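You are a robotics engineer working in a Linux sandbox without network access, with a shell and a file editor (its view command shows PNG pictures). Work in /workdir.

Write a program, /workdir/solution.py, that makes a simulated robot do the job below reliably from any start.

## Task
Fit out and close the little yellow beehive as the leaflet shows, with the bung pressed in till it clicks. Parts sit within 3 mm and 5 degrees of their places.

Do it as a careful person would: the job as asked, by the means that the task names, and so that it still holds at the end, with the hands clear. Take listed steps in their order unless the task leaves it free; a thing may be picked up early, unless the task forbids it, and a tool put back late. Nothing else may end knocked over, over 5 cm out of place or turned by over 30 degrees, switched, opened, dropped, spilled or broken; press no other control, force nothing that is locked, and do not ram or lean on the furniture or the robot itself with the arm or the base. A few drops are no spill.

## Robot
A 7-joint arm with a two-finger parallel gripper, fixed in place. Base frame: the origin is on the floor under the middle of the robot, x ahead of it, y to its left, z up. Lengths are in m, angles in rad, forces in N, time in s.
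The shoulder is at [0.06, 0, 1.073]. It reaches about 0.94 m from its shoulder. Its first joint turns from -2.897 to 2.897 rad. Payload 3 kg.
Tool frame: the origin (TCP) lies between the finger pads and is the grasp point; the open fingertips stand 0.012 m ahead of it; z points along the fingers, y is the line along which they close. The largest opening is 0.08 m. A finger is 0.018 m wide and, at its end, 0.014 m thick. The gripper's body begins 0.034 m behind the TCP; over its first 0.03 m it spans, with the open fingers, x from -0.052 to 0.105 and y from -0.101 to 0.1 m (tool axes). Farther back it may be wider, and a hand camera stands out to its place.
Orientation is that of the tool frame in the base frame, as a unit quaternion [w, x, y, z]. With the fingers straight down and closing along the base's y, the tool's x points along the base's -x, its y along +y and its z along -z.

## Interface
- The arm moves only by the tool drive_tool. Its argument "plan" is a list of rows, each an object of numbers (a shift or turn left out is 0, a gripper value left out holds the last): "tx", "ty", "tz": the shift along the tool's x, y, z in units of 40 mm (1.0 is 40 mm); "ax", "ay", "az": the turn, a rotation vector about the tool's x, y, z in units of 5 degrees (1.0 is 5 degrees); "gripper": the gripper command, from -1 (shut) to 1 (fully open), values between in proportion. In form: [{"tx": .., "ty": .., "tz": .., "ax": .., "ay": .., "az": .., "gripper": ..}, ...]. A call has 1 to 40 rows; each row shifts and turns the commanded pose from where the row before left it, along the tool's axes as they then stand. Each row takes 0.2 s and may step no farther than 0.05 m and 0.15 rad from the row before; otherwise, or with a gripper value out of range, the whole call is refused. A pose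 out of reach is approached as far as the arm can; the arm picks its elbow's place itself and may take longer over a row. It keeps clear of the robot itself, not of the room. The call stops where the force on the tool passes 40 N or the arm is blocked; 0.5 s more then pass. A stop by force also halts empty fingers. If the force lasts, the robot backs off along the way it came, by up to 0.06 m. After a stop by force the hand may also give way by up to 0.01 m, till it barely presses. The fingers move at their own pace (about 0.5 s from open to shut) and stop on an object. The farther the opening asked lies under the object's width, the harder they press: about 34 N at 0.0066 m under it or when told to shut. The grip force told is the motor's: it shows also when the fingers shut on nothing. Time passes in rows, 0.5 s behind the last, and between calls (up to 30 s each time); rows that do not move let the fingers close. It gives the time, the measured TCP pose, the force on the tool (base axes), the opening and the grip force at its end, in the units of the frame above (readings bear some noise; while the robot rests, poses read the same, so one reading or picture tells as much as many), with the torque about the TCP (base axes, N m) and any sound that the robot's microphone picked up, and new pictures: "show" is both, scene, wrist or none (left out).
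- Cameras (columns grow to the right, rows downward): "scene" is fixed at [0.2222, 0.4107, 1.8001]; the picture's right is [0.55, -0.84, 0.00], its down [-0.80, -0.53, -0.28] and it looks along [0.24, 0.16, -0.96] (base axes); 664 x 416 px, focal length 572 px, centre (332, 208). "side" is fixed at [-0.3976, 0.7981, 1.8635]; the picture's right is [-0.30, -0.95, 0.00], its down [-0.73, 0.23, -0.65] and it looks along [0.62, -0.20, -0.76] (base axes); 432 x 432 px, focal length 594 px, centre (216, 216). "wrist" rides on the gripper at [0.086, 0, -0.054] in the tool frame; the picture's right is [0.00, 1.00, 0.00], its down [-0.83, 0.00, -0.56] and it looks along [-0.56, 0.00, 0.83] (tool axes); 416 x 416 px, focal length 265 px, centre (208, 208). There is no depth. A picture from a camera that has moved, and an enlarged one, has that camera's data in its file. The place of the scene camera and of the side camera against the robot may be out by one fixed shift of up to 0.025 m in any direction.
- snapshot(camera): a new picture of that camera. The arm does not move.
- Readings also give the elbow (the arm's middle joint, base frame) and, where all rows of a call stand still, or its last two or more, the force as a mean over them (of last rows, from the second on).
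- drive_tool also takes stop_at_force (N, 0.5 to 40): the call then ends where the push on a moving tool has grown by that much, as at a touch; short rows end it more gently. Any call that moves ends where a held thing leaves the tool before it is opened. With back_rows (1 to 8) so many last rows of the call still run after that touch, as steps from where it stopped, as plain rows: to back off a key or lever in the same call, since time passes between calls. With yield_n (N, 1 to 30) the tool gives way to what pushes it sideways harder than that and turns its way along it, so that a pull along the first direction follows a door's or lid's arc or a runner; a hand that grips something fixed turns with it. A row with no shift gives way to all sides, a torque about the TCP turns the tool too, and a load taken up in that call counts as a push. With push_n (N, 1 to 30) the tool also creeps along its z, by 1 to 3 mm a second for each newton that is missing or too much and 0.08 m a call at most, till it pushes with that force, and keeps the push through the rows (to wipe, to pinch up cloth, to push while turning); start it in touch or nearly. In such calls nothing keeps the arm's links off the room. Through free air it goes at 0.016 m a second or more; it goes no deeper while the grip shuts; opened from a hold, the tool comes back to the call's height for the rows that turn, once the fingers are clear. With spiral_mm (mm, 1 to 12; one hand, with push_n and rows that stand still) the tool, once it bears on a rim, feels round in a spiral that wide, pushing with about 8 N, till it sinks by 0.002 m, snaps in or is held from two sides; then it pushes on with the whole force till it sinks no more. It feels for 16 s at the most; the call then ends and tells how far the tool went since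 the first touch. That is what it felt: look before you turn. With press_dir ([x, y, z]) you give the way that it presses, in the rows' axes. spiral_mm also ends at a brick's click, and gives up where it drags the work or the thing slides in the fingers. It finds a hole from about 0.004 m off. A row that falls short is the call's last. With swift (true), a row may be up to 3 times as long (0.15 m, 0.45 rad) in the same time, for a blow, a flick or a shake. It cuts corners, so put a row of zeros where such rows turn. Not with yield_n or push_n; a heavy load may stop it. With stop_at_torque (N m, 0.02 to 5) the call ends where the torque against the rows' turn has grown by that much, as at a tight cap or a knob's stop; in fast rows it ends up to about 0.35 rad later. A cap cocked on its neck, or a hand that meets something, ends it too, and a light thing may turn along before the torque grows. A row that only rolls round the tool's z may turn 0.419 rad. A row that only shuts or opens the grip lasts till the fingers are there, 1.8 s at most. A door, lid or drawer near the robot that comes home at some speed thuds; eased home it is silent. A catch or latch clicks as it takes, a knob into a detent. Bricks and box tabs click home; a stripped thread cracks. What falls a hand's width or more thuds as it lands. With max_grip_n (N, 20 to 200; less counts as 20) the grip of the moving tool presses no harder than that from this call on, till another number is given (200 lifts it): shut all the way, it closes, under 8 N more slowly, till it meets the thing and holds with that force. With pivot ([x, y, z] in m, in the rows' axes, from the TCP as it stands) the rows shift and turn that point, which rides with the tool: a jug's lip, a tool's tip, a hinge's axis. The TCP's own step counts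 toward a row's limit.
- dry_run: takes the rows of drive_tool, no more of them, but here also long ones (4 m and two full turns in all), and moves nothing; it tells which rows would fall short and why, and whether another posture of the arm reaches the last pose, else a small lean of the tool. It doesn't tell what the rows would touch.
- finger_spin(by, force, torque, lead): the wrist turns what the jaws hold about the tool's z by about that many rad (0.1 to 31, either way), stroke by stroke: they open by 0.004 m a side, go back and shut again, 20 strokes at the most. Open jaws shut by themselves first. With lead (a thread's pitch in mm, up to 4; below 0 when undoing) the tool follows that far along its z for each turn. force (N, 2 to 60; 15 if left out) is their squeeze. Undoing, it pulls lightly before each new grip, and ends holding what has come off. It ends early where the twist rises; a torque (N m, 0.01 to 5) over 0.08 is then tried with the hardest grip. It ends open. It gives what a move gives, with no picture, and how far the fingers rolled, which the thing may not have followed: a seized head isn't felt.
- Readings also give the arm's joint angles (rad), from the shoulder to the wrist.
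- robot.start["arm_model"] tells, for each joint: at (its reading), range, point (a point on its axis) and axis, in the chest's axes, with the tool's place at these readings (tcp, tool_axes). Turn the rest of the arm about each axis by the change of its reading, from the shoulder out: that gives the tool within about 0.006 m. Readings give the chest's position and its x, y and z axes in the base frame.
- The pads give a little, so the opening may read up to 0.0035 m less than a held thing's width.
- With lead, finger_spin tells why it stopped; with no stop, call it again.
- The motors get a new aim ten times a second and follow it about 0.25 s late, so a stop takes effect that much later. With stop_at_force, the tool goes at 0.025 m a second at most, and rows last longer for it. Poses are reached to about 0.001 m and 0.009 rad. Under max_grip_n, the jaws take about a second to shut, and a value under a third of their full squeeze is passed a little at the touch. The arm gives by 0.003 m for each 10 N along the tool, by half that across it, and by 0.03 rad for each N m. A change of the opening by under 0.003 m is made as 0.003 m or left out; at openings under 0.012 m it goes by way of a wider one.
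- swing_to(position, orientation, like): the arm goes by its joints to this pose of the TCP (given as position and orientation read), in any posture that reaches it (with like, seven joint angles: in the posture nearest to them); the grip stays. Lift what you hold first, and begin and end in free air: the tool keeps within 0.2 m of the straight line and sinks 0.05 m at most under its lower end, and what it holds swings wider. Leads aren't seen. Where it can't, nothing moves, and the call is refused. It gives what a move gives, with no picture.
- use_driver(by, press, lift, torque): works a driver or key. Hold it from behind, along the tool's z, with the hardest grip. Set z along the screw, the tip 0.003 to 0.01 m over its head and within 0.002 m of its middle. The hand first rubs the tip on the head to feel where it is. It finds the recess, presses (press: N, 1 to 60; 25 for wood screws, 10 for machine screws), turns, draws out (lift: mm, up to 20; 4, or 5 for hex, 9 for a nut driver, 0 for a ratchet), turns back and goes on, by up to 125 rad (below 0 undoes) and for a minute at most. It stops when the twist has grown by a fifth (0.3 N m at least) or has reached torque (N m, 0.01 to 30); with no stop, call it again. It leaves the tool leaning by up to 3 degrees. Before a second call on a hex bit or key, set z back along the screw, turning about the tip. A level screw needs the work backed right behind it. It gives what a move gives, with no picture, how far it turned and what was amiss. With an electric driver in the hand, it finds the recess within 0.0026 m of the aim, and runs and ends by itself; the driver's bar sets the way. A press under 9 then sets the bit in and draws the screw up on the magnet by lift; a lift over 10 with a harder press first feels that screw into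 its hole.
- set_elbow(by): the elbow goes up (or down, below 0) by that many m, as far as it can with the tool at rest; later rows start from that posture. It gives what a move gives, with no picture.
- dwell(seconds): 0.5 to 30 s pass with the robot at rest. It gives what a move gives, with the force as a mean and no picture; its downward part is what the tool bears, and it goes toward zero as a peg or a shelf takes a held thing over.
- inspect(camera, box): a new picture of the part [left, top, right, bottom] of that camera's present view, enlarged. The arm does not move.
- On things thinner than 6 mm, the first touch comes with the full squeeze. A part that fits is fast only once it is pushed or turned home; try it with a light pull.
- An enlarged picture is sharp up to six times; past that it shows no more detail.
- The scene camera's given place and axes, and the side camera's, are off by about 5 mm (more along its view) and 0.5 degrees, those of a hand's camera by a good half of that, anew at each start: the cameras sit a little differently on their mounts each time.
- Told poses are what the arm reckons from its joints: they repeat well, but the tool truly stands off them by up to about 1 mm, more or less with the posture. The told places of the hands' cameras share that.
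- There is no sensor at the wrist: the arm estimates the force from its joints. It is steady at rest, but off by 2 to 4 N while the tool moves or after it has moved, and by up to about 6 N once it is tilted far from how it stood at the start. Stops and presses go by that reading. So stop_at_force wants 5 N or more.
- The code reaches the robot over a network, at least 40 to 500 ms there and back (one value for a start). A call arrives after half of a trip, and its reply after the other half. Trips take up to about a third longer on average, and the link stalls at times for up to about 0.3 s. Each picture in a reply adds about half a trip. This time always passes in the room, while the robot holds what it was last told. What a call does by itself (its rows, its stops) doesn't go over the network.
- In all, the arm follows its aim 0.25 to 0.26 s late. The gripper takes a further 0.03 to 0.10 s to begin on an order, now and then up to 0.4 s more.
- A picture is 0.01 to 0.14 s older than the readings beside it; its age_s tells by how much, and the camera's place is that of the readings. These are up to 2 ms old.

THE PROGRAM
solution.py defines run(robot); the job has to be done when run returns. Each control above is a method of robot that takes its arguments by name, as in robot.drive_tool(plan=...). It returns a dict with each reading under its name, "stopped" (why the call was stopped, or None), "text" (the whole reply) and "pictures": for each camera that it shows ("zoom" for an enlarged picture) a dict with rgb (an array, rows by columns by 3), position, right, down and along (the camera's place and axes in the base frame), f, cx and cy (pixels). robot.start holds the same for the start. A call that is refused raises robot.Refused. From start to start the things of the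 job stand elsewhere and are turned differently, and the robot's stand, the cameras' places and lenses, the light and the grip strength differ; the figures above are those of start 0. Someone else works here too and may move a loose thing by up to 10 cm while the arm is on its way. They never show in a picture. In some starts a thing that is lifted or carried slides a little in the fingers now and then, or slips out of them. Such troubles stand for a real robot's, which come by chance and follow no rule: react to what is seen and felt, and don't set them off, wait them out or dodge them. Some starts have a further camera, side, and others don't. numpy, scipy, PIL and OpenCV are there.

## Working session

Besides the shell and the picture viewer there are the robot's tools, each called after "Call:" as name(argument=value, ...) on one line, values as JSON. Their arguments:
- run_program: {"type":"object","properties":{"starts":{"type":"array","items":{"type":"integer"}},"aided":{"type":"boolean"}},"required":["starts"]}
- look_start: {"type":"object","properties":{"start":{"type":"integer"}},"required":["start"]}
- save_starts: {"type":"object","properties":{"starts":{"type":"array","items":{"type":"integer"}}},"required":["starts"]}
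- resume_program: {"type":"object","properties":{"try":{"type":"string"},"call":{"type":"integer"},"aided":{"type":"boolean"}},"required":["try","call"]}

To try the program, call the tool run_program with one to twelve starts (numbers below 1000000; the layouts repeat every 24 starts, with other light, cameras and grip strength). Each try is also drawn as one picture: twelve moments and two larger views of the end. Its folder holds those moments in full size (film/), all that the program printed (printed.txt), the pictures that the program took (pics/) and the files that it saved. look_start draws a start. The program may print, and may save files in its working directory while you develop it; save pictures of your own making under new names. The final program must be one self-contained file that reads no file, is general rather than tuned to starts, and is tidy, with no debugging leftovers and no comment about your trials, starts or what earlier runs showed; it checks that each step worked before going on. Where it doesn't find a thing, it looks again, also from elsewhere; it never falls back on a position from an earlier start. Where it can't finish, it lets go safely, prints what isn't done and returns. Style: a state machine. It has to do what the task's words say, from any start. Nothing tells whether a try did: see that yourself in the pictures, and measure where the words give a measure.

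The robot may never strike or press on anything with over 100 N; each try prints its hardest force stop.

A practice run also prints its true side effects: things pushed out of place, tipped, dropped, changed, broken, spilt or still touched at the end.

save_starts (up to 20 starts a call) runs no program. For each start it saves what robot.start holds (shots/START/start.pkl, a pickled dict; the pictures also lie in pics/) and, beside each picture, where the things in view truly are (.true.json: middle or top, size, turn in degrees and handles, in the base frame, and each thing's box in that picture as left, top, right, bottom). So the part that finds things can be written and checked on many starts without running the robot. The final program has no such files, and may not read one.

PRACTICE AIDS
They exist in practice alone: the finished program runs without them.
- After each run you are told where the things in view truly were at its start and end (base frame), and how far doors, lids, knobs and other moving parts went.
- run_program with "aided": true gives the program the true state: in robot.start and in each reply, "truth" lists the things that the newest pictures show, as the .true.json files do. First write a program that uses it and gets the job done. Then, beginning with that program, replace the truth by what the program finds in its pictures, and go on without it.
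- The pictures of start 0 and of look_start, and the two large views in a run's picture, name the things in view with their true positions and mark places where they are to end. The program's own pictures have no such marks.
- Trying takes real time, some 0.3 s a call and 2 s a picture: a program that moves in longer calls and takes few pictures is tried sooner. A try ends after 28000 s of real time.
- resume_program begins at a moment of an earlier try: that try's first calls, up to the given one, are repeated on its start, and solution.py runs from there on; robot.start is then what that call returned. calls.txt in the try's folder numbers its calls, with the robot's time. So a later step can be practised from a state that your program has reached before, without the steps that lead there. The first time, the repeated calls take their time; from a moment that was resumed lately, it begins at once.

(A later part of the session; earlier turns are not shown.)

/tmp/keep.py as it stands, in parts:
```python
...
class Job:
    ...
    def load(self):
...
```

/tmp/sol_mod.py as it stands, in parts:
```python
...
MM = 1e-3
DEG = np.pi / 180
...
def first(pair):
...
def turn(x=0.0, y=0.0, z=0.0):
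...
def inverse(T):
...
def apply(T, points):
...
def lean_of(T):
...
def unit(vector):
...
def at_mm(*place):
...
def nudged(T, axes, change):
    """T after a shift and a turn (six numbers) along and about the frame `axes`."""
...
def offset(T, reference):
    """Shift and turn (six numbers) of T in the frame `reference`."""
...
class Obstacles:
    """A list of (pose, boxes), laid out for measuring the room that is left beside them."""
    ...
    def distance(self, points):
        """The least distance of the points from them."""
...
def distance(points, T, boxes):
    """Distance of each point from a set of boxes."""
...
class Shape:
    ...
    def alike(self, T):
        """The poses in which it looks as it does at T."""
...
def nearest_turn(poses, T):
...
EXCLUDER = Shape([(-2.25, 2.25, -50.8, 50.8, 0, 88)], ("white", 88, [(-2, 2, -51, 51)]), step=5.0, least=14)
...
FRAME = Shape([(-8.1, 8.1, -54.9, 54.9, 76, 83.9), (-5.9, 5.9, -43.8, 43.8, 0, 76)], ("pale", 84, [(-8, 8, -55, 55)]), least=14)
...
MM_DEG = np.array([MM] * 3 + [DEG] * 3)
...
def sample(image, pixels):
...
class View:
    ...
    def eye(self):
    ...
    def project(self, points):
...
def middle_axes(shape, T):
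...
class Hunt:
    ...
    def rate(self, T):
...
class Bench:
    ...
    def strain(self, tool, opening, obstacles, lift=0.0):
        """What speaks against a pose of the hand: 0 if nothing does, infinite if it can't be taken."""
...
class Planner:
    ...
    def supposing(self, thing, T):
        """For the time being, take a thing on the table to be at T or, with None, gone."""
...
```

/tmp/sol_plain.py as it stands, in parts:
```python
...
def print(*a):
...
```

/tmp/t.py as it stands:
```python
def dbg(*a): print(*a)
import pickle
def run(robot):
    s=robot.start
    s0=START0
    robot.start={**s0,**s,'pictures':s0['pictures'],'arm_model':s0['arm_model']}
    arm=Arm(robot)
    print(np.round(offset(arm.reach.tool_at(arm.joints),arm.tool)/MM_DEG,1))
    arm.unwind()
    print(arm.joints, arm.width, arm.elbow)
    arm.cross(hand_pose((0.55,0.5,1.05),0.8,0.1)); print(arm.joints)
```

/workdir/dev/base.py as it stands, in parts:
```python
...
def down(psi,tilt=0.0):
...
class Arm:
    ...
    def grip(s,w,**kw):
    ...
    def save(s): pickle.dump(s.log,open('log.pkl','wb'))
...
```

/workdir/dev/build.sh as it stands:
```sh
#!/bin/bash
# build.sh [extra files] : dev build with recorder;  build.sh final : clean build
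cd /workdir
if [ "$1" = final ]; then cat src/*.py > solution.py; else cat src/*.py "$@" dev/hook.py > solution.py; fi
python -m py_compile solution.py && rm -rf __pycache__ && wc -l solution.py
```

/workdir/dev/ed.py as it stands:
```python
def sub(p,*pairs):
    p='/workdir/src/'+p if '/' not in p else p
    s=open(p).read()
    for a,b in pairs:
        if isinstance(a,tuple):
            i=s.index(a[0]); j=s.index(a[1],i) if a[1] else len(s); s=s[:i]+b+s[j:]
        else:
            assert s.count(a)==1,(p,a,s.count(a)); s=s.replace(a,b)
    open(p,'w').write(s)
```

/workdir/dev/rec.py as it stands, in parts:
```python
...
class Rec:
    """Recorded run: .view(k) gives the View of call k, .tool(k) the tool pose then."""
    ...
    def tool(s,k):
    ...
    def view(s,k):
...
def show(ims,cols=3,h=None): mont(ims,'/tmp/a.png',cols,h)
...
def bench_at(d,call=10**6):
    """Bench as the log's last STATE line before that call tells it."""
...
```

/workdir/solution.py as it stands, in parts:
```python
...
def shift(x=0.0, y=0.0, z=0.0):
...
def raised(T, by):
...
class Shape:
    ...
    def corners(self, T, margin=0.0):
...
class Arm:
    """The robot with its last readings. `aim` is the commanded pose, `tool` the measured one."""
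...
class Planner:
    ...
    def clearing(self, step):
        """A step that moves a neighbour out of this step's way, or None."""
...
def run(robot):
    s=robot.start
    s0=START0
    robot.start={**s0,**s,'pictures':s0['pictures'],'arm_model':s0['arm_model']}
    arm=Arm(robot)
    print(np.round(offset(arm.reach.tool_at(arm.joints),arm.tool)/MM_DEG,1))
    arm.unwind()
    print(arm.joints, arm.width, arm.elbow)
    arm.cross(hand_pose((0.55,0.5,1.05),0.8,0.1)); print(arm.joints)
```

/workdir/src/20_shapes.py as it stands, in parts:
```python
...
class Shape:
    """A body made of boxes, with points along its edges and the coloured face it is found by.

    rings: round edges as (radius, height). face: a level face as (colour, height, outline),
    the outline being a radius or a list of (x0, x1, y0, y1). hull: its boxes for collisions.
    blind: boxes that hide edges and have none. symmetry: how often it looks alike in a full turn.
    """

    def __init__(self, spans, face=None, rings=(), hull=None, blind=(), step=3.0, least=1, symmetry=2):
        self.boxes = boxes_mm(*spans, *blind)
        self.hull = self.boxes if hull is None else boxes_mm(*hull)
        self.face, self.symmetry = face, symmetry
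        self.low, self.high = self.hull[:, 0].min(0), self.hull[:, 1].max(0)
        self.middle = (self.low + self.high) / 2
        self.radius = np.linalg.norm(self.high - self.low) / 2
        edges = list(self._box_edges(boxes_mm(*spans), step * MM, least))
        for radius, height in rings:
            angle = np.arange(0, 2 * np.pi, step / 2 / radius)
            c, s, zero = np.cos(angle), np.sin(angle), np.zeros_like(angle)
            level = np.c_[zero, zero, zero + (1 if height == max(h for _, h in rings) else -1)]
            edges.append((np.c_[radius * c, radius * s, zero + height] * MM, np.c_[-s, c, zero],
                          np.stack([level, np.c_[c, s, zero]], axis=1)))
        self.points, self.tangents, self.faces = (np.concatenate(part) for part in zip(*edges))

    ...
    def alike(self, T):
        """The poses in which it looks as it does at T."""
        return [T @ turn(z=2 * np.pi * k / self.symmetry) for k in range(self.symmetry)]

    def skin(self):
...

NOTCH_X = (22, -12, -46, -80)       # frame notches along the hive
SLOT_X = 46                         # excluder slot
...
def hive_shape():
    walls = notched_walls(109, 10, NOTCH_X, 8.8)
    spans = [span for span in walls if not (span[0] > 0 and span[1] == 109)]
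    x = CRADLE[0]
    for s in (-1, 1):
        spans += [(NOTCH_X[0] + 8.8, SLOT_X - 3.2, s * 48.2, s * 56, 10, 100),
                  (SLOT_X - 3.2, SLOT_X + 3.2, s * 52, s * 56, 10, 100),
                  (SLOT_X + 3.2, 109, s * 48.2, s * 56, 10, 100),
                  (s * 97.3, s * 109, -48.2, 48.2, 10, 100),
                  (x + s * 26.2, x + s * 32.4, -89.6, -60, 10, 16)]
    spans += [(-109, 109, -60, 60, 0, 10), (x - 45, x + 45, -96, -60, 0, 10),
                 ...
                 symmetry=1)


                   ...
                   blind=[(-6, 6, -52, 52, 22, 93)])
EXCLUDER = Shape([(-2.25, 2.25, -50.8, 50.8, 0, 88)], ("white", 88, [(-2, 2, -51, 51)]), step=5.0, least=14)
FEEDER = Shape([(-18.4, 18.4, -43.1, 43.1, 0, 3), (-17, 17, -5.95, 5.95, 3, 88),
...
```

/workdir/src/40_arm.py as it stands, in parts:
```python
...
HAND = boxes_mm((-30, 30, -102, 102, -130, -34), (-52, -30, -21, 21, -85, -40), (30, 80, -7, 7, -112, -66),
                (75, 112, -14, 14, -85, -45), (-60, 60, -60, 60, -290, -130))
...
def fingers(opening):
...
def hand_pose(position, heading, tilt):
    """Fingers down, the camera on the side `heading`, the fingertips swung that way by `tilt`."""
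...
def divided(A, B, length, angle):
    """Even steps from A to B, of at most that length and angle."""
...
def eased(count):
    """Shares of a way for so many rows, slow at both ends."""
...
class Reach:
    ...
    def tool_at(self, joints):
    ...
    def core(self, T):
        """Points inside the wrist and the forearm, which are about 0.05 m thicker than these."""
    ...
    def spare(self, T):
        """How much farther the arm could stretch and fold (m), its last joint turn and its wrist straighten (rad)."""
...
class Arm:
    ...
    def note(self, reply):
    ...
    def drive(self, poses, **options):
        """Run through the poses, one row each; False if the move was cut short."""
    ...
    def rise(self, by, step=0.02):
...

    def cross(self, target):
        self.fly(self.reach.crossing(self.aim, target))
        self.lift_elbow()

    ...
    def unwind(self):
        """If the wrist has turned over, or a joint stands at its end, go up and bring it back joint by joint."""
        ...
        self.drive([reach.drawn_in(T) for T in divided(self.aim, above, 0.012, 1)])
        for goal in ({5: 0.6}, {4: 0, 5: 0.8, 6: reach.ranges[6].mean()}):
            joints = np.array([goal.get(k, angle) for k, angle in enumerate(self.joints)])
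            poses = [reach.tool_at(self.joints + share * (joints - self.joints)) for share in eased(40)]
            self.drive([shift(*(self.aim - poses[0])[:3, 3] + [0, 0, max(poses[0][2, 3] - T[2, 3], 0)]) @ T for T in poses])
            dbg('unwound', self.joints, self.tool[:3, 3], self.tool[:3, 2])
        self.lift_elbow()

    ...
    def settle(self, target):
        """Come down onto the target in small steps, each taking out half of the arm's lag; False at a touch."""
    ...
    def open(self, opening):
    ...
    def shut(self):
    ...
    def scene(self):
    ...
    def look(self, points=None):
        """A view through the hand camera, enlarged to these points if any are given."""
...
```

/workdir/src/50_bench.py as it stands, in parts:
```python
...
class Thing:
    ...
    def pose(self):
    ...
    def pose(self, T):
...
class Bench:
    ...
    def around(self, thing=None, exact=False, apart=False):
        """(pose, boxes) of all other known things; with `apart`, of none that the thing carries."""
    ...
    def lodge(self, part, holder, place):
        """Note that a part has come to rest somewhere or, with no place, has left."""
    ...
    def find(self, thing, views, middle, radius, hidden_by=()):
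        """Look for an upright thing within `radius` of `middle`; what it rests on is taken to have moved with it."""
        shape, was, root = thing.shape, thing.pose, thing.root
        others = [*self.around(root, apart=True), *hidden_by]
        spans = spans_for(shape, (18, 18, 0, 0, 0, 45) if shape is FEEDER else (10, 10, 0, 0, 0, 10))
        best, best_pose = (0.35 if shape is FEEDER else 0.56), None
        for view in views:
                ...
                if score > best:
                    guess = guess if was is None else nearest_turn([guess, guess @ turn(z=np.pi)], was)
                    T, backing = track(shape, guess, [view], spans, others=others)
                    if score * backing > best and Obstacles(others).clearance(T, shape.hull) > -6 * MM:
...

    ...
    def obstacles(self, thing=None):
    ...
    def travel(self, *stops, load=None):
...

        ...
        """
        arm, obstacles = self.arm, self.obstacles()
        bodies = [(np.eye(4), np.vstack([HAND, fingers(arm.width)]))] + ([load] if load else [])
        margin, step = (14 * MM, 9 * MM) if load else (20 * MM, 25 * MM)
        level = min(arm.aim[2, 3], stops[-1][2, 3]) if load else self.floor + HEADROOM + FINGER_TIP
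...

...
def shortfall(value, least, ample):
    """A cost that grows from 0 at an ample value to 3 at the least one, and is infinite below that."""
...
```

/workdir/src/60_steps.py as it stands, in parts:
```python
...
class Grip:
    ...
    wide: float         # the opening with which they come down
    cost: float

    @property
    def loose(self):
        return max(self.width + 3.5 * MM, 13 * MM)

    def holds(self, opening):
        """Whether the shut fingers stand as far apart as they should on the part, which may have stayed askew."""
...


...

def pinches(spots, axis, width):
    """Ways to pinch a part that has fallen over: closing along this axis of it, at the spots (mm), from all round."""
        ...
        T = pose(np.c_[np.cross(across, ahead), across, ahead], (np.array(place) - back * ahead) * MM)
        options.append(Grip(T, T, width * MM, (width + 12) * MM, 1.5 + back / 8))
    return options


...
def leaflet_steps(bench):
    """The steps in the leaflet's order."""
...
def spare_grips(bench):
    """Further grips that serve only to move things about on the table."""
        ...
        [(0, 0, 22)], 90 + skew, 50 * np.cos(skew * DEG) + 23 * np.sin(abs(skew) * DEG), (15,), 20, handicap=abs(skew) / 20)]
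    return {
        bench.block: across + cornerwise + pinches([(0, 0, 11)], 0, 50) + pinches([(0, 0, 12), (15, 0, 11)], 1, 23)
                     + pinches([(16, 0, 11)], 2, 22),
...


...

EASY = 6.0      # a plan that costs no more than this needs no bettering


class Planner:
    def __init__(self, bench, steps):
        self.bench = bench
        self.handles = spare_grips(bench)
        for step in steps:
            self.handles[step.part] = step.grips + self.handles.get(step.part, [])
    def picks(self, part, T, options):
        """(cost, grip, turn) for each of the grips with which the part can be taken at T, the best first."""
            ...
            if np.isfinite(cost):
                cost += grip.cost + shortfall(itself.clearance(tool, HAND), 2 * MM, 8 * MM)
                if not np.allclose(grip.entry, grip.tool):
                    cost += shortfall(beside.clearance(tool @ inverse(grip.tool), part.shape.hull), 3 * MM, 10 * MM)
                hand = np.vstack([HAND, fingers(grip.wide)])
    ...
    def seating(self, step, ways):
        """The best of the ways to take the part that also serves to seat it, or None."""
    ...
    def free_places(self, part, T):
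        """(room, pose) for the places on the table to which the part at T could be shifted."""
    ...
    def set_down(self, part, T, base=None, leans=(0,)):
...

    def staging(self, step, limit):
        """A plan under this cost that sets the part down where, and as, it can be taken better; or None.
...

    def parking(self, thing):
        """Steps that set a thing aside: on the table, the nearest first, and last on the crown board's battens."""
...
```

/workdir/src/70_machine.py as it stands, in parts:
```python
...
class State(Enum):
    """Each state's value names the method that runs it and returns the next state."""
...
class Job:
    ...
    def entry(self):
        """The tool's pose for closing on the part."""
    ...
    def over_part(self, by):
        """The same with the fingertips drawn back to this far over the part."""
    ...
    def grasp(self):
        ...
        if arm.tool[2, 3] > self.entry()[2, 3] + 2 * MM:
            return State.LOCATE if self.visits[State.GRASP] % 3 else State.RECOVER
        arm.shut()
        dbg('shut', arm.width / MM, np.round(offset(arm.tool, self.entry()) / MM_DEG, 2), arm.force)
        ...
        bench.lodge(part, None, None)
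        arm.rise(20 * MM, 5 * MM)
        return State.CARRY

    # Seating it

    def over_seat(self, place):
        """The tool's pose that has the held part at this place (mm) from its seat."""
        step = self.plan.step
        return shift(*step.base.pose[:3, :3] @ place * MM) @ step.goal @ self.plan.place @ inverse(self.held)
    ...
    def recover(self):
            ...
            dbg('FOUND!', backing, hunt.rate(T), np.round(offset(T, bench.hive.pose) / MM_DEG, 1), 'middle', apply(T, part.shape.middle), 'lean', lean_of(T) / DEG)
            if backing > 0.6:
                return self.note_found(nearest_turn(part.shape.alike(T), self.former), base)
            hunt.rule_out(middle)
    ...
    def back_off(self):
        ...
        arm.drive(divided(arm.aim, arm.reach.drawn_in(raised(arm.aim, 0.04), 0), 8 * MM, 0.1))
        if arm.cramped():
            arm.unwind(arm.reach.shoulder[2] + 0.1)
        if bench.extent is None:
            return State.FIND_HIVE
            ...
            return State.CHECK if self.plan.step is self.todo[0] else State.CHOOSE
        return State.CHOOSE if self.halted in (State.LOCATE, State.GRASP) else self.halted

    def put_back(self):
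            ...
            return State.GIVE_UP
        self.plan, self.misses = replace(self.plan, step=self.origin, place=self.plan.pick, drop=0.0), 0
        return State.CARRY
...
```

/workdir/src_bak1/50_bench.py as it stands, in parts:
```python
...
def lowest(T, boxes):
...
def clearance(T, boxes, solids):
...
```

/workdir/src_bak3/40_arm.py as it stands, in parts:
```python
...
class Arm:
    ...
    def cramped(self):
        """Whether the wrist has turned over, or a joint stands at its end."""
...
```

Call:
resume_program(try="026_start35", call=116)

```text
start 35: the program ran to its end; ended at 346 s after 7 calls; force stops 0; side effects: mh feeder is still touched; picture: runs/028_start35/film.png
truly, at the start (base frame, m): comb frame middle [0.645, 0.497, 0.797], turned -50.0 degrees; comb frame middle [0.675, 0.461, 0.797], turned -50.0 degrees; comb frame middle [0.704, 0.425, 0.797], turned -50.0 degrees; comb frame middle [0.734, 0.388, 0.797], turned -50.0 degrees; queen excluder middle [0.52, 0.356, 0.789], turned -28.0 degrees; bee feeder middle [0.588, 0.289, 0.784], turned 152.0 degrees; entrance block middle [0.692, 0.265, 0.751], turned 70.0 degrees; crown board middle [0.332, 0.801, 0.75], turned -46.0 degrees; hive roof middle [0.218, 0.693, 0.768], turned -45.0 degrees; feed hole bung middle [0.791, 0.342, 0.749], turned 57.0 degrees
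truly, at the end (base frame, m): comb frame middle [0.657, 0.494, 0.797], turned -39.0 degrees; comb frame middle [0.693, 0.465, 0.797], turned -39.0 degrees; comb frame middle [0.729, 0.436, 0.797], turned -39.0 degrees; comb frame middle [0.766, 0.407, 0.797], turned -39.0 degrees; queen excluder middle [0.523, 0.529, 0.794], turned -45.0 degrees; bee feeder middle [0.586, 0.534, 1.036], turned 135.0 degrees; entrance block middle [0.686, 0.272, 0.751], turned 61.0 degrees; crown board middle [0.332, 0.801, 0.75], turned -46.0 degrees; hive roof middle [0.218, 0.693, 0.768], turned -45.0 degrees; feed hole bung middle [0.791, 0.342, 0.749], turned 57.0 degrees; mating hive body middle [0.479, 0.549, 0.79], turned -45.0 degrees; frame holder middle [0.712, 0.451, 0.79], turned -39.0 degrees; excluder holder middle [0.521, 0.356, 0.751], turned -28.0 degrees; beehive leaflet middle [0.66, 0.731, 0.873], turned -45.0 degrees
[ 0.7  0.  -0.2 -0.1  0.1 -0.1]
unwound [-0.476  1.192  0.901  1.531 -2.831  0.642 -1.888] [0.8331 0.189  0.844 ] [ 0.92968535  0.07875544 -0.35983708]
unwound [-0.677  1.475  1.262  1.534 -0.599  0.922 -0.424] [0.7166 0.2567 0.8446] [-0.15899931  0.71983899 -0.67568561]
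[ 0.007  0.85   0.257  1.508  0.785  1.007 -1.148] 0.0421 [0.3499 0.023  1.222 ]
[ 0.38   0.496  0.513  1.527 -0.271  1.093 -2.985]
```

```bash
cd /workdir/dev; python - <<'E'
from ed import sub
sub('40_arm.py',
("""        for goal in ({5: 0.6}, {4: 0, 5: 0.8, 6: reach.ranges[6].mean()}):
""","""        shoulder = self.joints[1] - 2.5 * max(reach.shoulder[2] - self.aim[2, 3], 0)
        for goal in ({1: shoulder}, {5: 0.6}, {4: 0, 5: 0.8, 6: reach.ranges[6].mean()}):
"""),
("""            poses = [reach.tool_at(self.joints + share * (joints - self.joints)) for share in eased(40)]
            self.drive([shift(*(self.aim - poses[0])[:3, 3] + [0, 0, max(poses[0][2, 3] - T[2, 3], 0)]) @ T for T in poses])
""","""            way = [reach.tool_at(self.joints + share * (joints - self.joints)) for share in eased(36)]
            self.drive([raised(T, max(way[0][2, 3] - T[2, 3], 0)) for T in way])
"""))
E
cd ..; cat src/*.py /tmp/t0.py /tmp/t.py > solution.py
```

```text
(no output)
```

Call:
resume_program(try="026_start35", call=116)

```text
start 35: the program ran to its end; ended at 354 s after 9 calls; force stops 0; side effects: mh feeder is still touched; picture: runs/029_start35/film.png
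truly, at the start (base frame, m): comb frame middle [0.645, 0.497, 0.797], turned -50.0 degrees; comb frame middle [0.675, 0.461, 0.797], turned -50.0 degrees; comb frame middle [0.704, 0.425, 0.797], turned -50.0 degrees; comb frame middle [0.734, 0.388, 0.797], turned -50.0 degrees; queen excluder middle [0.52, 0.356, 0.789], turned -28.0 degrees; bee feeder middle [0.588, 0.289, 0.784], turned 152.0 degrees; entrance block middle [0.692, 0.265, 0.751], turned 70.0 degrees; crown board middle [0.332, 0.801, 0.75], turned -46.0 degrees; hive roof middle [0.218, 0.693, 0.768], turned -45.0 degrees; feed hole bung middle [0.791, 0.342, 0.749], turned 57.0 degrees
truly, at the end (base frame, m): comb frame middle [0.645, 0.498, 0.797], turned -51.0 degrees; comb frame middle [0.675, 0.461, 0.797], turned -51.0 degrees; comb frame middle [0.705, 0.425, 0.797], turned -51.0 degrees; comb frame middle [0.734, 0.389, 0.797], turned -51.0 degrees; queen excluder middle [0.523, 0.529, 0.794], turned -45.0 degrees; bee feeder middle [0.582, 0.535, 1.038], turned 136.0 degrees; entrance block middle [0.692, 0.265, 0.751], turned 70.0 degrees; crown board middle [0.332, 0.801, 0.75], turned -46.0 degrees; hive roof middle [0.218, 0.693, 0.768], turned -45.0 degrees; feed hole bung middle [0.791, 0.342, 0.749], turned 57.0 degrees; mating hive body middle [0.479, 0.549, 0.79], turned -45.0 degrees; frame holder middle [0.69, 0.443, 0.79], turned -51.0 degrees; excluder holder middle [0.521, 0.356, 0.751], turned -28.0 degrees; beehive leaflet middle [0.66, 0.731, 0.873], turned -45.0 degrees
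[ 0.7  0.  -0.2 -0.1  0.1 -0.1]
unwound [-0.37   0.483  0.749  1.531 -2.794 -0.569 -1.733] [0.6549 0.2548 1.1067] [ 0.47511105  0.58945282 -0.65331069]
unwound [-0.555  0.564  0.997  1.567 -2.812  0.648 -1.862] [0.841  0.1799 1.2495] [0.98464872 0.04867719 0.16762289]
unwound [-0.691  0.939  1.587  1.309 -0.686  1.161 -0.405] [0.759  0.229  1.2506] [ 0.26662732  0.5306939  -0.80453331]
[-0.421  0.452  0.85   1.337  0.129  1.038 -0.784] 0.0421 [ 0.2561 -0.02    1.3331]
[ 0.489  0.452  0.377  1.559 -0.194  1.059 -3.028]
```

```bash
cd /workdir/dev; ./build.sh; ls ../pics | head -20; python - <<'E'
from PIL import Image
im=Image.open('/workdir/start0/pics/000_scene.png').crop((150,0,430,180)).resize((1120,720),Image.LANCZOS); im.save('/tmp/a.png')
E
```

```text
2148 solution.py
```

View /tmp/a.png

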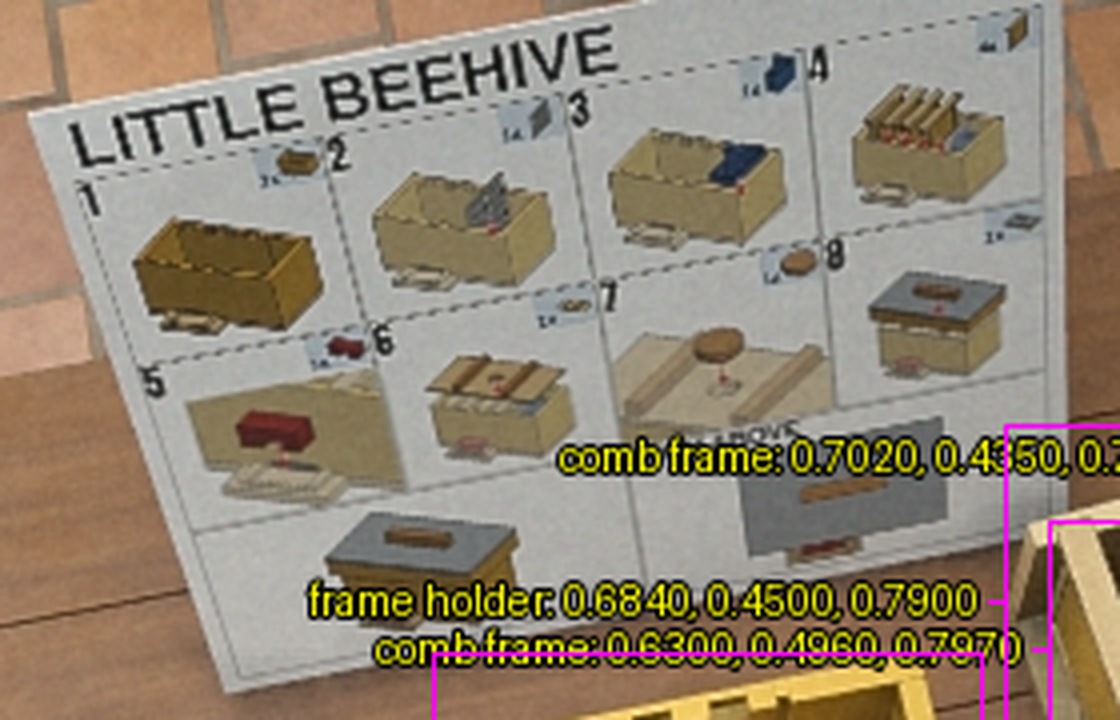

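```bash
cd /workdir/dev; python - <<'E'
from ed import sub
sub('40_arm.py',
("""    def cross(self, target):
""","""    def cross(self, target):
        self.unwind()
"""),
("""            dbg('unwound', self.joints, self.tool[:3, 3], self.tool[:3, 2])
""","""        dbg('UNWOUND!', self.joints, self.tool[:3, 3], self.tool[:3, 2])
"""))
sub('50_bench.py',
("""        arm, obstacles = self.arm, self.obstacles()
        bodies =""","""        arm, obstacles = self.arm, self.obstacles()
        arm.unwind()
        bodies ="""))
sub('20_shapes.py',
("""symmetry: how often it looks alike in a full turn.
""","""symmetry: how often it looks alike in a full turn.
    reversible: whether it looks alike upside down.
"""),
("least=1, symmetry=2):","least=1, symmetry=2, reversible=False):"),
("self.face, self.symmetry = face, symmetry","self.face, self.symmetry, self.reversible = face, symmetry, reversible"),
("""        return [T @ turn(z=2 * np.pi * k / self.symmetry) for k in range(self.symmetry)]
""","""        ways_up = [T, T @ shift(z=self.high[2]) @ turn(x=np.pi)] if self.reversible else [T]
        return [P @ turn(z=2 * np.pi * k / self.symmetry) for P in ways_up for k in range(self.symmetry)]
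"""),
("step=5.0, least=14)","step=5.0, least=14, reversible=True)"),
("NOTCH_X = (22, -12, -46, -80)       # frame notches along the hive","NOTCH_X = (-80, -46, -12, 22)       # frame notches along the hive"),
("(NOTCH_X[0] + 8.8,","(NOTCH_X[-1] + 8.8,"))
sub('70_machine.py',
("""        if arm.cramped():
            arm.unwind(arm.reach.shoulder[2] + 0.1)
""","""        arm.unwind()
"""))
E
grep -n "NOTCH_X\|alike(" ../src/*.py | cut -c1-170; grep -h "HELD1" ../runs/0*/log.txt | sed 's/  */ /g' | awk '{print}' | tail -25
```

```text
../src/20_shapes.py:33:    def alike(self, T):
../src/20_shapes.py:78:NOTCH_X = (-80, -46, -12, 22)       # frame notches along the hive
../src/20_shapes.py:97:    walls = notched_walls(109, 10, NOTCH_X, 8.8)
../src/20_shapes.py:101:        spans += [(NOTCH_X[-1] + 8.8, SLOT_X - 3.2, s * 48.2, s * 56, 10, 100),
../src/35_lost.py:161:            if all(strayed(self.shape, nearest_turn(self.shape.alike(T), P), P) > 0.2 * self.shape.radius for P in kept):
../src/35_lost.py:191:        if any(strayed(self.shape, nearest_turn(self.shape.alike(T), P), P) < 6 * MM for P in self.seats):
../src/50_bench.py:99:            root.pose = best_pose if was is None else nearest_turn(shape.alike(best_pose), was) @ inverse(was) @ root.pose
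../src/60_steps.py:86:          for frame, x in zip(bench.frames, NOTCH_X)],
../src/60_steps.py:135:            tools = [(T @ spin @ grip.entry, spin) for spin in part.shape.alike(np.eye(4))]
../src/60_steps.py:154:            spins = [pick] if part in bench.holders else part.shape.alike(np.eye(4))
../src/70_machine.py:377:        x, y, z, *angles = offset(nearest_turn(shape.alike(T), step.goal), step.goal) / MM_DEG
../src/70_machine.py:454:                return self.note_found(nearest_turn(part.shape.alike(T), self.former), base)
[49] HELD1 0.991 [-0.7 -0. 3.8 0.1 0.3 -0.1]
[106] HELD1 0.736 [ 1.8 0.2 8. -0.2 0.5 -0.1]
[117] HELD1 0.682 [ 2.1 -0.1 4.7 0.2 0.4 -0.2]
[123] HELD1 0.959 [ 6.4 -0.2 -1.4 0. -0.5 -0.2]
[138] HELD1 0.986 [ 5.8 0.1 1.5 0.1 -0.4 -0.2]
[132] HELD1 0.898 [ 0.1 -0. 3.2 0.1 0. -0. ]
[227] HELD1 0.864 [-0.7 -0. 7.8 0.1 -0.1 0. ]
[420] HELD1 0.783 [-1.6 -0. 1.3 0. -2.7 0. ]
[469] HELD1 0.645 [ 1.2 0. -1.1 -0. -1.1 -0. ]
[240] HELD1 0.915 [-1.3 -0. 1.3 -0.1 3.2 -0.1]
[60] HELD1 0.896 [ 3.4 -0.2 -1.3 0.2 0.1 -0.1]
[64] HELD1 0.995 [ 1.7 0.1 1.4 0. -0. -0. ]
[193] HELD1 0.937 [-1.4 -0. 11. -0. -0.1 -0. ]
[454] HELD1 0.756 [ 0.1 -0.1 -1. -0.1 -1. -0. ]
[482] HELD1 0.589 [-0. -0.1 -0. -0. -1. -0. ]
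[47] HELD1 0.871 [-0.4 0. 2. 0. -0.1 -0.1]
[290] HELD1 0.819 [ 0.8 0.1 -1.6 0.5 -0.2 0.1]
[388] HELD1 0.482 [ 3.4 -0. -2.2 0.1 -0.1 -0. ]
[45] HELD1 0.876 [-2.3 -0.1 1.6 0.2 1.2 -0.1]
[48] HELD1 0.895 [-0.6 -0. -2.2 -0. -0.8 0. ]
[364] HELD1 0.504 [ 0.1 -0. 4.3 0.1 -2.5 -0.1]
[367] HELD1 0.641 [ 8.4 -0. -0.3 0.1 -0.2 -0.1]
[370] HELD1 0.484 [ 9.8 -0. 2.6 0.1 -0.3 -0.1]
[139] HELD1 0.788 [-0.2 0.1 -0.8 0.2 -0.9 -0. ]
[55] HELD1 0.975 [-0.4 -0.1 -4.3 0.2 -1.2 -0. ]
```

```bash
cd /workdir/dev; python - <<'E'
from ed import sub
sub('50_bench.py',
("""                    guess = guess if was is None else nearest_turn([guess, guess @ turn(z=np.pi)], was)
""","""                    outward = turn(z=np.arctan2(*(guess - self.table.pose)[1::-1, 3]))
                    guess = nearest_turn([guess, guess @ turn(z=np.pi)], outward if was is None else was)
"""),
('''what it rests on is taken to have moved with it."""
        shape, was, root''','''what it rests on is taken to have moved with it.

        A thing seen for the first time has its x pointing away from the hive, which puts the nearest frame first.
        """
        shape, was, root'''))
sub('60_steps.py',
("""    cost: float

    @property
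    def loose(self):
        return max(self.width + 3.5 * MM, 13 * MM)
""","""    cost: float
    play: float = 3.5 * MM  # how much wider than the part they open to let it go

    @property
    def loose(self):
        return max(self.width + self.play, 13 * MM)
"""),
("def pinches(spots, axis, width):","def pinches(spots, axis, width, play=3.5):"),
("(width + 12) * MM, 1.5 + back / 8))","(width + 12) * MM, 1.5 + back / 8, play * MM))"),
("""    return {
        bench.block: across""","""    by_lug_or_foot = pinches([(0, 54, 80), (0, -54, 80)], 2, 8, 26) + pinches([(0, 0, 6), (0, 34, 6)], 0, 12)
    return {
        **dict.fromkeys(bench.frames, by_lug_or_foot),
        bench.block: across"""),
("""        self.handles = spare_grips(bench)
""","""        self.setbacks = []      # poses of the tool from which taking a part has come to nothing
        self.handles = spare_grips(bench)
"""),
("""                cost += grip.cost + shortfall(itself.clearance(tool, HAND), 2 * MM, 8 * MM)
""","""                cost += grip.cost + shortfall(itself.clearance(tool, HAND), 2 * MM, 8 * MM)
                cost += sum(1.5 * np.exp(-((offset(tool, P) / MM_DEG / 12) ** 2).sum()) for P in self.setbacks)
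"""),
(("    def staging(self, step, limit):","    def parking(self"),'''    def rests(self, part):
        """Steps that stand the part on free parts of the table; one that is upside down is first laid on its side."""
        bench, lean = self.bench, lean_of(part.pose)
        beside, rest = Obstacles(bench.around(part)), turn(x=np.pi / 2 * (lean > UPSIDE_DOWN))
        rest = bench.table.pose @ raised(rest, -lowest(rest, part.shape.hull))
        places = sorted(self.free_places(part, rest), key=lambda place: (
            0.1 * np.linalg.norm((place[1] - bench.hive.pose)[:3, 3]) - min(place[0], 0.07)))
        for (_, T), yaw in itertools.product(places[:50:3], [0, 90, 45, 135] + [180, 270] * int(lean > UPSIDE_DOWN)):
            T = nudged(T, middle_axes(part.shape, T), [0, 0, 0, 0, 0, yaw * DEG])
            if beside.clearance(T, part.shape.hull) > 12 * MM:
                yield self.set_down(part, T, leans=(0, -10, 10, -20, 20) if lean > 20 * DEG else (0,))

    def hangings(self, frame):
        """Steps that lay a frame's lugs on the walls of the holder or the hive, where it has room to swing down."""
        bench = self.bench
        beside = Obstacles(bench.around(frame))
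        for base, x, side in itertools.product((bench.rack, bench.hive), (0, -12, 12, -24, 24, -36, 36, -48, 48, -60, 60),
                                               (1, -1)):
            lugs = base.pose @ at_mm(x, 0, 109)
            swing = [lugs @ turn(y=side * angle * DEG) @ at_mm(0, 0, -80) for angle in (-20, 0, 25, 50, 70, 90)]
            free = list(itertools.takewhile(lambda T: beside.clearance(T, FRAME.hull[1:]) > 2 * MM, swing))
            yield from (self.set_down(frame, T, base) for T in free[3:])

    def staging(self, step, limit):
        """A plan under this cost that sets the part down where, and as, it can be taken better; or None."""
        part, best = step.part, None
        ways = self.picks(part, part.pose, self.handles[part])[:60]
        rests = self.hangings if part.shape is FRAME and lean_of(part.pose) < UPSIDE_DOWN else self.rests
        for rest in rests(part) if ways else ():
            move = after = self.seating(rest, ways)
            if move and move.cost < limit and lean_of(rest.goal) < 20 * DEG:
                after = self.seating(step, self.picks(part, rest.goal, step.grips))
            if after and max(move.cost, after.cost) < limit:
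                best, limit = move, max(move.cost, after.cost)
                if limit < max(ways[0][0] + 2, 3):
                    break
        return best

    def plan(self, step):
        """A plan for the step, or else one that makes the step possible or easier; None if there is neither."""
        part = step.part
        best = self.seating(step, self.picks(part, part.pose, step.grips))
        if step.aside or part.shape is EXCLUDER or best and (best.cost < EASY or part.shape is FRAME):
            return best
        return self.staging(step, best.cost - 2 if best else np.inf) or best

'''),
("""EASY = 6.0      # a plan that costs no more than this needs no bettering
""","""EASY = 6.0      # a plan that costs no more than this needs no bettering
UPSIDE_DOWN = 125 * DEG
"""))
sub('70_machine.py',
("""            return State.LOCATE if self.visits[State.GRASP] % 3 else State.RECOVER
        arm.shut()""","""            return self.missed_grasp()
        arm.shut()"""),
("""            return State.LOCATE if self.visits[State.GRASP] % 3 else State.RECOVER
        self.held,""","""            return self.missed_grasp()
        self.held,"""),
("""        arm.rise(20 * MM, 5 * MM)
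        return State.CARRY
""","""        arm.rise(20 * MM, 5 * MM)
        return State.CARRY

    def missed_grasp(self):
        self.planner.setbacks.append(self.entry())
        self.arm.move(self.over_part(12 * MM), 5 * MM)
        return State.CHOOSE if self.visits[State.GRASP] % 3 else State.RECOVER
"""),
("""        return State.CHOOSE if self.halted in (State.LOCATE, State.GRASP) else self.halted
""","""        if self.halted in (State.LOCATE, State.GRASP):
            self.planner.setbacks.append(self.entry())
            return State.CHOOSE
        return self.halted
"""),
("""        self.plan, self.misses = replace(""","""        self.planner.setbacks.append(self.origin.goal @ self.plan.pick @ self.plan.grip.entry)
        self.plan, self.misses = replace("""),
("            if backing > 0.6:\n                return self.note_found","            if backing + 0.2 * max(hunt.rate(T) - 0.8, 0) > 0.6:\n                return self.note_found"))
E
./build.sh; cat > t_pose.py <<'E'
# t_pose.py RUN CALL : plan for the part in the last FOUND pose before that call
from rec import *
import sys,time
def found(run,call):
    b=bench_at(run,call); txt=Rec(run).txt
    m=[x for x in re.finditer(r'\[(\d+)\] FOUND! \S+ \S+ \[([^\]]*)\]',txt) if int(x[1])<=call][-1]
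    name=[x for x in re.finditer(r'\[(\d+)\] == RECOVER (.*)',txt) if int(x[1])<=call][-1][2]
    T=nudged(b.hive.pose,b.hive.pose,np.array(m[2].split(),float)*MM_DEG)
    steps=leaflet_steps(b); step=[s for s in steps if s.part.name==name][0]
    T=nearest_turn(step.part.shape.alike(T),b.hive.pose)
    b.lodge(step.part,b.table,inverse(b.table.pose)@T)
    return b,Planner(b,steps),step
def tell(b,p,step):
    t=time.time(); pl=p.plan(step)
    if not pl: print('no plan; picks',len(p.picks(step.part,step.part.pose,p.handles[step.part])),round(time.time()-t),'s'); return
    tool=step.part.pose@pl.pick@pl.grip.entry
    print('cost %.1f'%pl.cost,'grip',np.round(pl.grip.tool[:3,3]/MM),'w',pl.grip.width,'z',np.round(tool[:3,2],2),'aside' if pl.step.aside else 'direct',pl.step.base.name,np.round(offset(pl.step.goal@pl.place,pl.step.base.pose)/MM_DEG),'z',np.round((pl.step.goal@pl.place@pl.grip.tool)[:3,2],2),round(time.time()-t),'s')
    return pl
if __name__=='__main__':
    for a in sys.argv[1:]:
        run,call=a.split(':'); tell(*found(run,int(call)))
E
python t_pose.py 026_start24:61 026_start26:217 026_start33:57 026_start26:104
```

```text
2182 solution.py
no plan; picks 0 0 s
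no plan; picks 0 0 s
no plan; picks 0 0 s
cost 3.0 grip [ 4.  0. 81.] w 0.012 z [-0.29  0.28 -0.92] aside table [-125. -125.    0.   -0.   -0. -180.] z [ 0.65 -0.65 -0.41] 1 s
```

```bash
cd /workdir/dev; python - <<'E'
from t_pose import *
b,p,step=found('026_start26',217)
print(np.round(offset(b.rack.pose,b.hive.pose)/MM_DEG))
t=time.time(); a=p.clearing(step); print(a and (a.part.name,np.round(offset(a.goal,a.part.pose)/MM_DEG)),time.time()-t)
b,p,step=found('026_start33',57)
print(np.round(step.part.shape.corners(step.part.pose),4)[:4]); print(step.part.pose)
E
cat > mk.sh <<'E'
#!/bin/bash
# mk.sh RUN testfile : solution = src + test, with Arm made from the recorded start of RUN
cd /workdir; python - "$1" <<'P'
import pickle,numpy as np,glob,sys
s=pickle.load(open(glob.glob('/workdir/runs/%s*/rec00.pkl'%sys.argv[1])[0],'rb'))[0][2]
p={k:(np.asarray(v).tolist() if k!='rgb' else None) for k,v in s['pictures']['wrist'].items()}
d={k:np.asarray(s[k]).tolist() for k in ('chest position','chest axes')}
d['arm_model']={k:np.asarray(v).tolist() for k,v in s['arm_model'].items()}; d['pictures']={'wrist':p}
open('/tmp/t0.py','w').write('''
START0=%r
START0["pictures"]["wrist"]["rgb"]=np.zeros((416,416,3))
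np.set_printoptions(precision=4,suppress=True)
def dbg(*a): print(*a)
def mkarm(robot):
    robot.start={**START0,**robot.start,'pictures':START0['pictures'],'arm_model':START0['arm_model']}
    return Arm(robot)
'''%d)
P
cat src/*.py /tmp/t0.py $2 > solution.py
E
chmod +x mk.sh
```

```text
[240.  62.   1.  -0.  -0. 178.]
None 0.8528218269348145
[[0.5281 0.0893 0.7394]
 [0.4511 0.1318 0.7398]
 [0.5772 0.1782 0.7397]
 [0.5002 0.2208 0.7401]]
[[ 0.0021  0.4831 -0.8755  0.5527]
 [-0.0044  0.8755  0.4831  0.1338]
 [ 1.      0.0028  0.0039  0.7418]
 [ 0.      0.      0.      1.    ]]
```

```bash
cd /workdir/dev; python - <<'E'
from t_pose import *
b,p,step=found('026_start33',57)
T=step.part.pose; c=step.part.shape.corners(T)[:4]; mid=c.mean(0); ob=b.obstacles(step.part); res=[]
for k,(i,j,l) in enumerate([(0,1,2),(1,0,3),(2,0,3),(3,1,2)]):
    d=unit(unit(c[j]-c[i])+unit(c[l]-c[i]))*[1,1,0]
    for depth in (0.025,0.032):
      for h in (0,np.pi):
        for tilt in (0,15,-15):
            tool=hand_pose((c[i]+d*depth)*[1,1,0]+[0,0,b.floor],np.arctan2(d[1],d[0])+h,tilt*DEG); tool=raised(tool,b.floor+0.0008-lowest(tool,fingers(0.08)))
            res.append((b.strain(tool,0.08,ob),k,depth,h,tilt,tool))
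res.sort(key=lambda r:r[0])
for r in res[:8]: print(r[:5])
tool=[r for r in res if r[2]==0.032][0][5]
open('/tmp/t.py','w').write('''
def run(robot):
    arm=mkarm(robot); tool=np.array(%r)
    arm.cross(raised(tool,0.2)); arm.move(raised(tool,0.02)); print(arm.settle(tool), arm.tool[:3,3], arm.force)
    arm.look(); arm.shut(); print(arm.width); arm.look()
    for k in range(3):
        arm.rise(0.03,0.005); print(arm.width); 
    arm.look(); arm.scene(); arm.note(robot.dwell(seconds=10)); print(arm.width)
'''%tool.tolist())
E
./mk.sh 026_start33 /tmp/t.py
```

```text
(np.float64(1.8520408163265856), 0, 0.025, 0, 15)
(np.float64(1.8520408163265856), 0, 0.032, 0, 15)
(np.float64(1.8520408163265976), 0, 0.032, 3.141592653589793, -15)
(np.float64(1.8520408163266204), 0, 0.025, 3.141592653589793, -15)
(np.float64(1.8706614067949459), 0, 0.025, 3.141592653589793, 0)
(np.float64(1.8706633646777013), 0, 0.032, 3.141592653589793, 0)
(np.float64(1.9431007998363237), 0, 0.032, 3.141592653589793, 15)
(np.float64(4.003418215815207), 2, 0.032, 0, 0)
```

Call:
resume_program(try="026_start33", call=57)

```text
start 33: the program ran to its end; ended at 188 s after 20 calls; force stops 0; side effects: none; picture: runs/030_start33/film.png
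truly, at the start (base frame, m): comb frame middle [0.735, 0.276, 0.797], turned -45.0 degrees; comb frame middle [0.768, 0.243, 0.797], turned -45.0 degrees; comb frame middle [0.802, 0.209, 0.797], turned -45.0 degrees; comb frame middle [0.835, 0.176, 0.797], turned -45.0 degrees; queen excluder middle [0.636, 0.173, 0.789], turned -42.0 degrees; bee feeder middle [0.446, 0.247, 0.784], turned 40.0 degrees; entrance block middle [0.738, 0.138, 0.751], turned 142.0 degrees; crown board middle [0.421, 0.583, 0.75], turned -45.0 degrees; hive roof middle [0.304, 0.448, 0.768], turned -47.0 degrees; feed hole bung middle [0.74, -0.028, 0.749], turned 87.0 degrees
truly, at the end (base frame, m): comb frame middle [0.735, 0.276, 0.797], turned -45.0 degrees; comb frame middle [0.768, 0.243, 0.797], turned -45.0 degrees; comb frame middle [0.802, 0.209, 0.797], turned -45.0 degrees; comb frame middle [0.835, 0.176, 0.797], turned -45.0 degrees; queen excluder middle [0.531, 0.166, 0.742], turned 152.0 degrees; bee feeder middle [0.446, 0.247, 0.784], turned 40.0 degrees; entrance block middle [0.738, 0.138, 0.751], turned 142.0 degrees; crown board middle [0.421, 0.583, 0.75], turned -45.0 degrees; hive roof middle [0.304, 0.448, 0.768], turned -47.0 degrees; feed hole bung middle [0.74, -0.028, 0.749], turned 87.0 degrees; excluder holder middle [0.637, 0.172, 0.751], turned -42.0 degrees; mating hive body middle [0.549, 0.337, 0.79], turned -45.0 degrees; frame holder middle [0.785, 0.226, 0.79], turned -45.0 degrees; beehive leaflet middle [0.731, 0.519, 0.873], turned -45.0 degrees
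True [0.5193 0.1201 0.7551] [0.1 0.2 1.6]
0.0
0.0
0.0
0.0
0.0
```

```bash
cd /workdir/dev; python - <<'E'
from t_pose import *
b,p,step=found('026_start33',57)
T=step.part.pose; ob=b.obstacles(step.part); res=[]
mid=apply(T,(0,0,0.044))
for h in (0,np.pi):
    for tilt in (35,-35):
        tool=hand_pose(mid,np.arctan2(T[1,2],T[0,2])+h,tilt*DEG); tool=raised(tool,b.floor+0.0045-lowest(tool,fingers(0.02)[:1]))
        res.append((b.strain(tool,0.025,ob),h,tilt,tool))
res.sort(key=lambda r:r[0])
for r in res: print(r[:3])
tool=res[0][3]
open('/tmp/t.py','w').write('''
def run(robot):
    arm=mkarm(robot); tool=np.array(%r); d=np.array(%r)
    arm.cross(raised(tool,0.2)); arm.open(0.025); arm.move(raised(tool,0.02))
    for k in range(9):
        P=shift(*d*k*MM)@tool
        arm.move(raised(P,0.004)); arm.drive(divided(arm.aim,raised(P,-0.008),0.001,1),stop_at_force=5)
        print(k,round((arm.tool-tool)[:3,3]@d/MM,1),round((arm.tool-tool)[2,3]/MM,2),arm.force)
    arm.look()
'''%(tool.tolist(),(T[:3,2]*[1,1,0]).tolist()))
r=Rec('026_start33'); v=r.view(55)
g=np.array([[apply(T,(0.002,y*MM,z*MM)) for y in np.arange(-60,60,0.2)] for z in np.arange(-8,96,0.2)])
show([sample(np.float32(r.img(55)),v.project(g)).astype(np.uint8)],1)
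E
./mk.sh 026_start33 /tmp/t.py
```

```text
(inf, 0, 35)
(inf, 0, -35)
(inf, 3.141592653589793, 35)
(inf, 3.141592653589793, -35)
```

Call:
resume_program(try="026_start33", call=57)

```text
start 33: the program ran to its end; ended at 188 s after 22 calls; force stops 0; side effects: mh grid is still touched; picture: runs/031_start33/film.png
truly, at the start (base frame, m): comb frame middle [0.735, 0.276, 0.797], turned -45.0 degrees; comb frame middle [0.768, 0.243, 0.797], turned -45.0 degrees; comb frame middle [0.802, 0.209, 0.797], turned -45.0 degrees; comb frame middle [0.835, 0.176, 0.797], turned -45.0 degrees; queen excluder middle [0.636, 0.173, 0.789], turned -42.0 degrees; bee feeder middle [0.446, 0.247, 0.784], turned 40.0 degrees; entrance block middle [0.738, 0.138, 0.751], turned 142.0 degrees; crown board middle [0.421, 0.583, 0.75], turned -45.0 degrees; hive roof middle [0.304, 0.448, 0.768], turned -47.0 degrees; feed hole bung middle [0.74, -0.028, 0.749], turned 87.0 degrees
truly, at the end (base frame, m): comb frame middle [0.735, 0.276, 0.797], turned -45.0 degrees; comb frame middle [0.768, 0.243, 0.797], turned -45.0 degrees; comb frame middle [0.802, 0.209, 0.797], turned -45.0 degrees; comb frame middle [0.835, 0.176, 0.797], turned -45.0 degrees; queen excluder middle [0.518, 0.155, 0.742], turned 176.0 degrees; bee feeder middle [0.446, 0.247, 0.784], turned 40.0 degrees; entrance block middle [0.738, 0.138, 0.751], turned 142.0 degrees; crown board middle [0.421, 0.583, 0.75], turned -45.0 degrees; hive roof middle [0.304, 0.448, 0.768], turned -47.0 degrees; feed hole bung middle [0.74, -0.028, 0.749], turned 87.0 degrees; excluder holder middle [0.637, 0.172, 0.751], turned -42.0 degrees; mating hive body middle [0.549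, 0.337, 0.79], turned -45.0 degrees; frame holder middle [0.785, 0.226, 0.79], turned -45.0 degrees; beehive leaflet middle [0.731, 0.519, 0.873], turned -45.0 degrees
0 -0.2 0.28 [-1.2  0.3  0.8]
1 0.6 0.18 [-0.9 -0.6  2.1]
2 2.9 0.28 [1.  0.5 1.2]
3 2.3 0.18 [0.7 0.9 0.8]
4 4.7 0.18 [0.6 0.7 1.7]
5 4.8 0.18 [ 0.1 -1.2  1.8]
6 6.3 0.18 [ 0.1 -1.   1.1]
7 6.8 0.08 [ 0.6 -2.   0.3]
8 8.4 0.08 [-0.3 -1.2  1. ]
```

View /tmp/a.png

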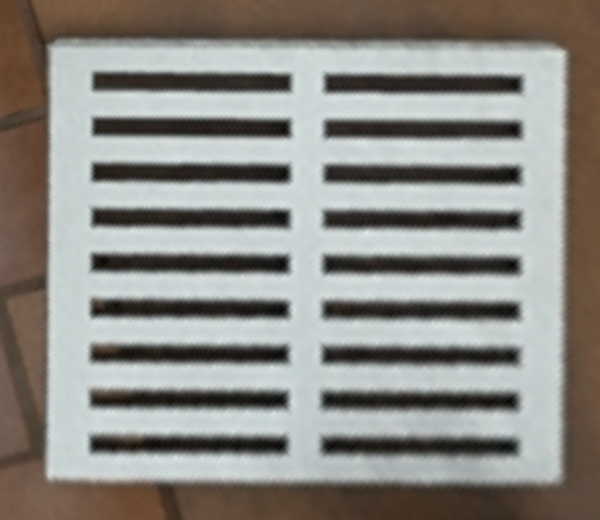

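```bash
cd /workdir/dev; ./build.sh; python - <<'E'
from t_pose import *
b,p,step=found('026_start26',217)
part=step.part
print(np.round(offset(part.pose,b.hive.pose)/MM_DEG))
print(np.round(apply(inverse(b.hive.pose),part.shape.corners(part.pose))/MM))
with p.supposing(b.rack,None):
    w=p.picks(part,part.pose,p.handles[part]); print(len(w))
    for c,g,s in w[:5]: print(round(c,1),np.round(g.tool[:3,3]/MM),np.round((part.pose@s@g.tool)[:3,2],2))
    tell(b,p,step)
E
```

```text
2182 solution.py
[ 127.   42.   84. -178.  -26.    0.]
[[104.  92.  84.]
 [104.  92.   0.]
 [136. -13.  84.]
 [136. -13.  -0.]
 [119.  96.  84.]
 [119.  97.   0.]
 [151.  -9.  84.]
 [151.  -8.  -0.]]
0
no plan; picks 0 0 s
```

```bash
cd /workdir/dev; python - <<'E'
from t_pose import *
b,p,step=found('026_start26',217)
part=step.part
with p.supposing(b.rack,None):
    ob=b.obstacles(part); T=part.pose
    for g in p.handles[part]:
      for s in part.shape.alike(np.eye(4)):
        tool=T@s@g.entry
        if tool[2,2]<-0.97 and abs(g.tool[2,3]-0.006)<0.001: print(np.round(g.tool[:3,3]/MM),round(ob.clearance(tool,HAND)/MM),round(ob.clearance(tool,fingers(g.wide))/MM),np.round(b.arm.reach.spare(tool),2),round(ob.distance(b.arm.reach.core(tool)),2))
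E
```

```text
[0. 0. 6.] 12 -12 [0.05 0.45 0.16 1.12] 0.18
[0. 0. 6.] 12 -12 [0.05 0.45 2.42 1.12] 0.18
[0. 0. 6.] 12 -12 [0.05 0.45 2.42 1.12] 0.18
[0. 0. 6.] 12 -12 [0.05 0.45 0.16 1.12] 0.18
[0. 0. 6.] 5 -15 [0.09 0.41 0.09 0.78] 0.17
[0. 0. 6.] 5 -14 [0.01 0.49 2.39 1.5 ] 0.2
[0. 0. 6.] 5 -15 [0.09 0.41 2.5  0.78] 0.17
[0. 0. 6.] 5 -14 [0.01 0.49 0.19 1.5 ] 0.2
[0. 0. 6.] 5 -14 [0.01 0.49 0.19 1.5 ] 0.2
[0. 0. 6.] 5 -15 [0.09 0.41 2.5  0.78] 0.17
[0. 0. 6.] 5 -14 [0.01 0.49 2.39 1.5 ] 0.2
[0. 0. 6.] 5 -15 [0.09 0.41 0.09 0.78] 0.17
[ 0. 34.  6.] 12 -12 [0.09 0.41 0.15 1.03] 0.19
[ 0. 34.  6.] 12 -8 [0.02 0.48 2.4  1.24] 0.18
[ 0. 34.  6.] 12 -12 [0.09 0.41 2.44 1.03] 0.19
[ 0. 34.  6.] 12 -8 [0.02 0.48 0.18 1.24] 0.18
[ 0. 34.  6.] 5 -12 [0.12 0.38 0.06 0.71] 0.18
[ 0. 34.  6.] 9 -6 [-0.02  0.52  2.39  1.72] 0.2
[ 0. 34.  6.] 5 -12 [0.12 0.38 2.53 0.71] 0.18
[ 0. 34.  6.] -1 -6 [-0.02  0.52  0.19  1.72] 0.2
[ 0. 34.  6.] 5 -14 [0.05 0.46 0.19 1.37] 0.19
[ 0. 34.  6.] 5 -12 [0.06 0.44 2.47 0.87] 0.16
[ 0. 34.  6.] 5 -14 [0.05 0.46 2.4  1.37] 0.19
[ 0. 34.  6.] 5 -12 [0.06 0.44 0.12 0.87] 0.16
```

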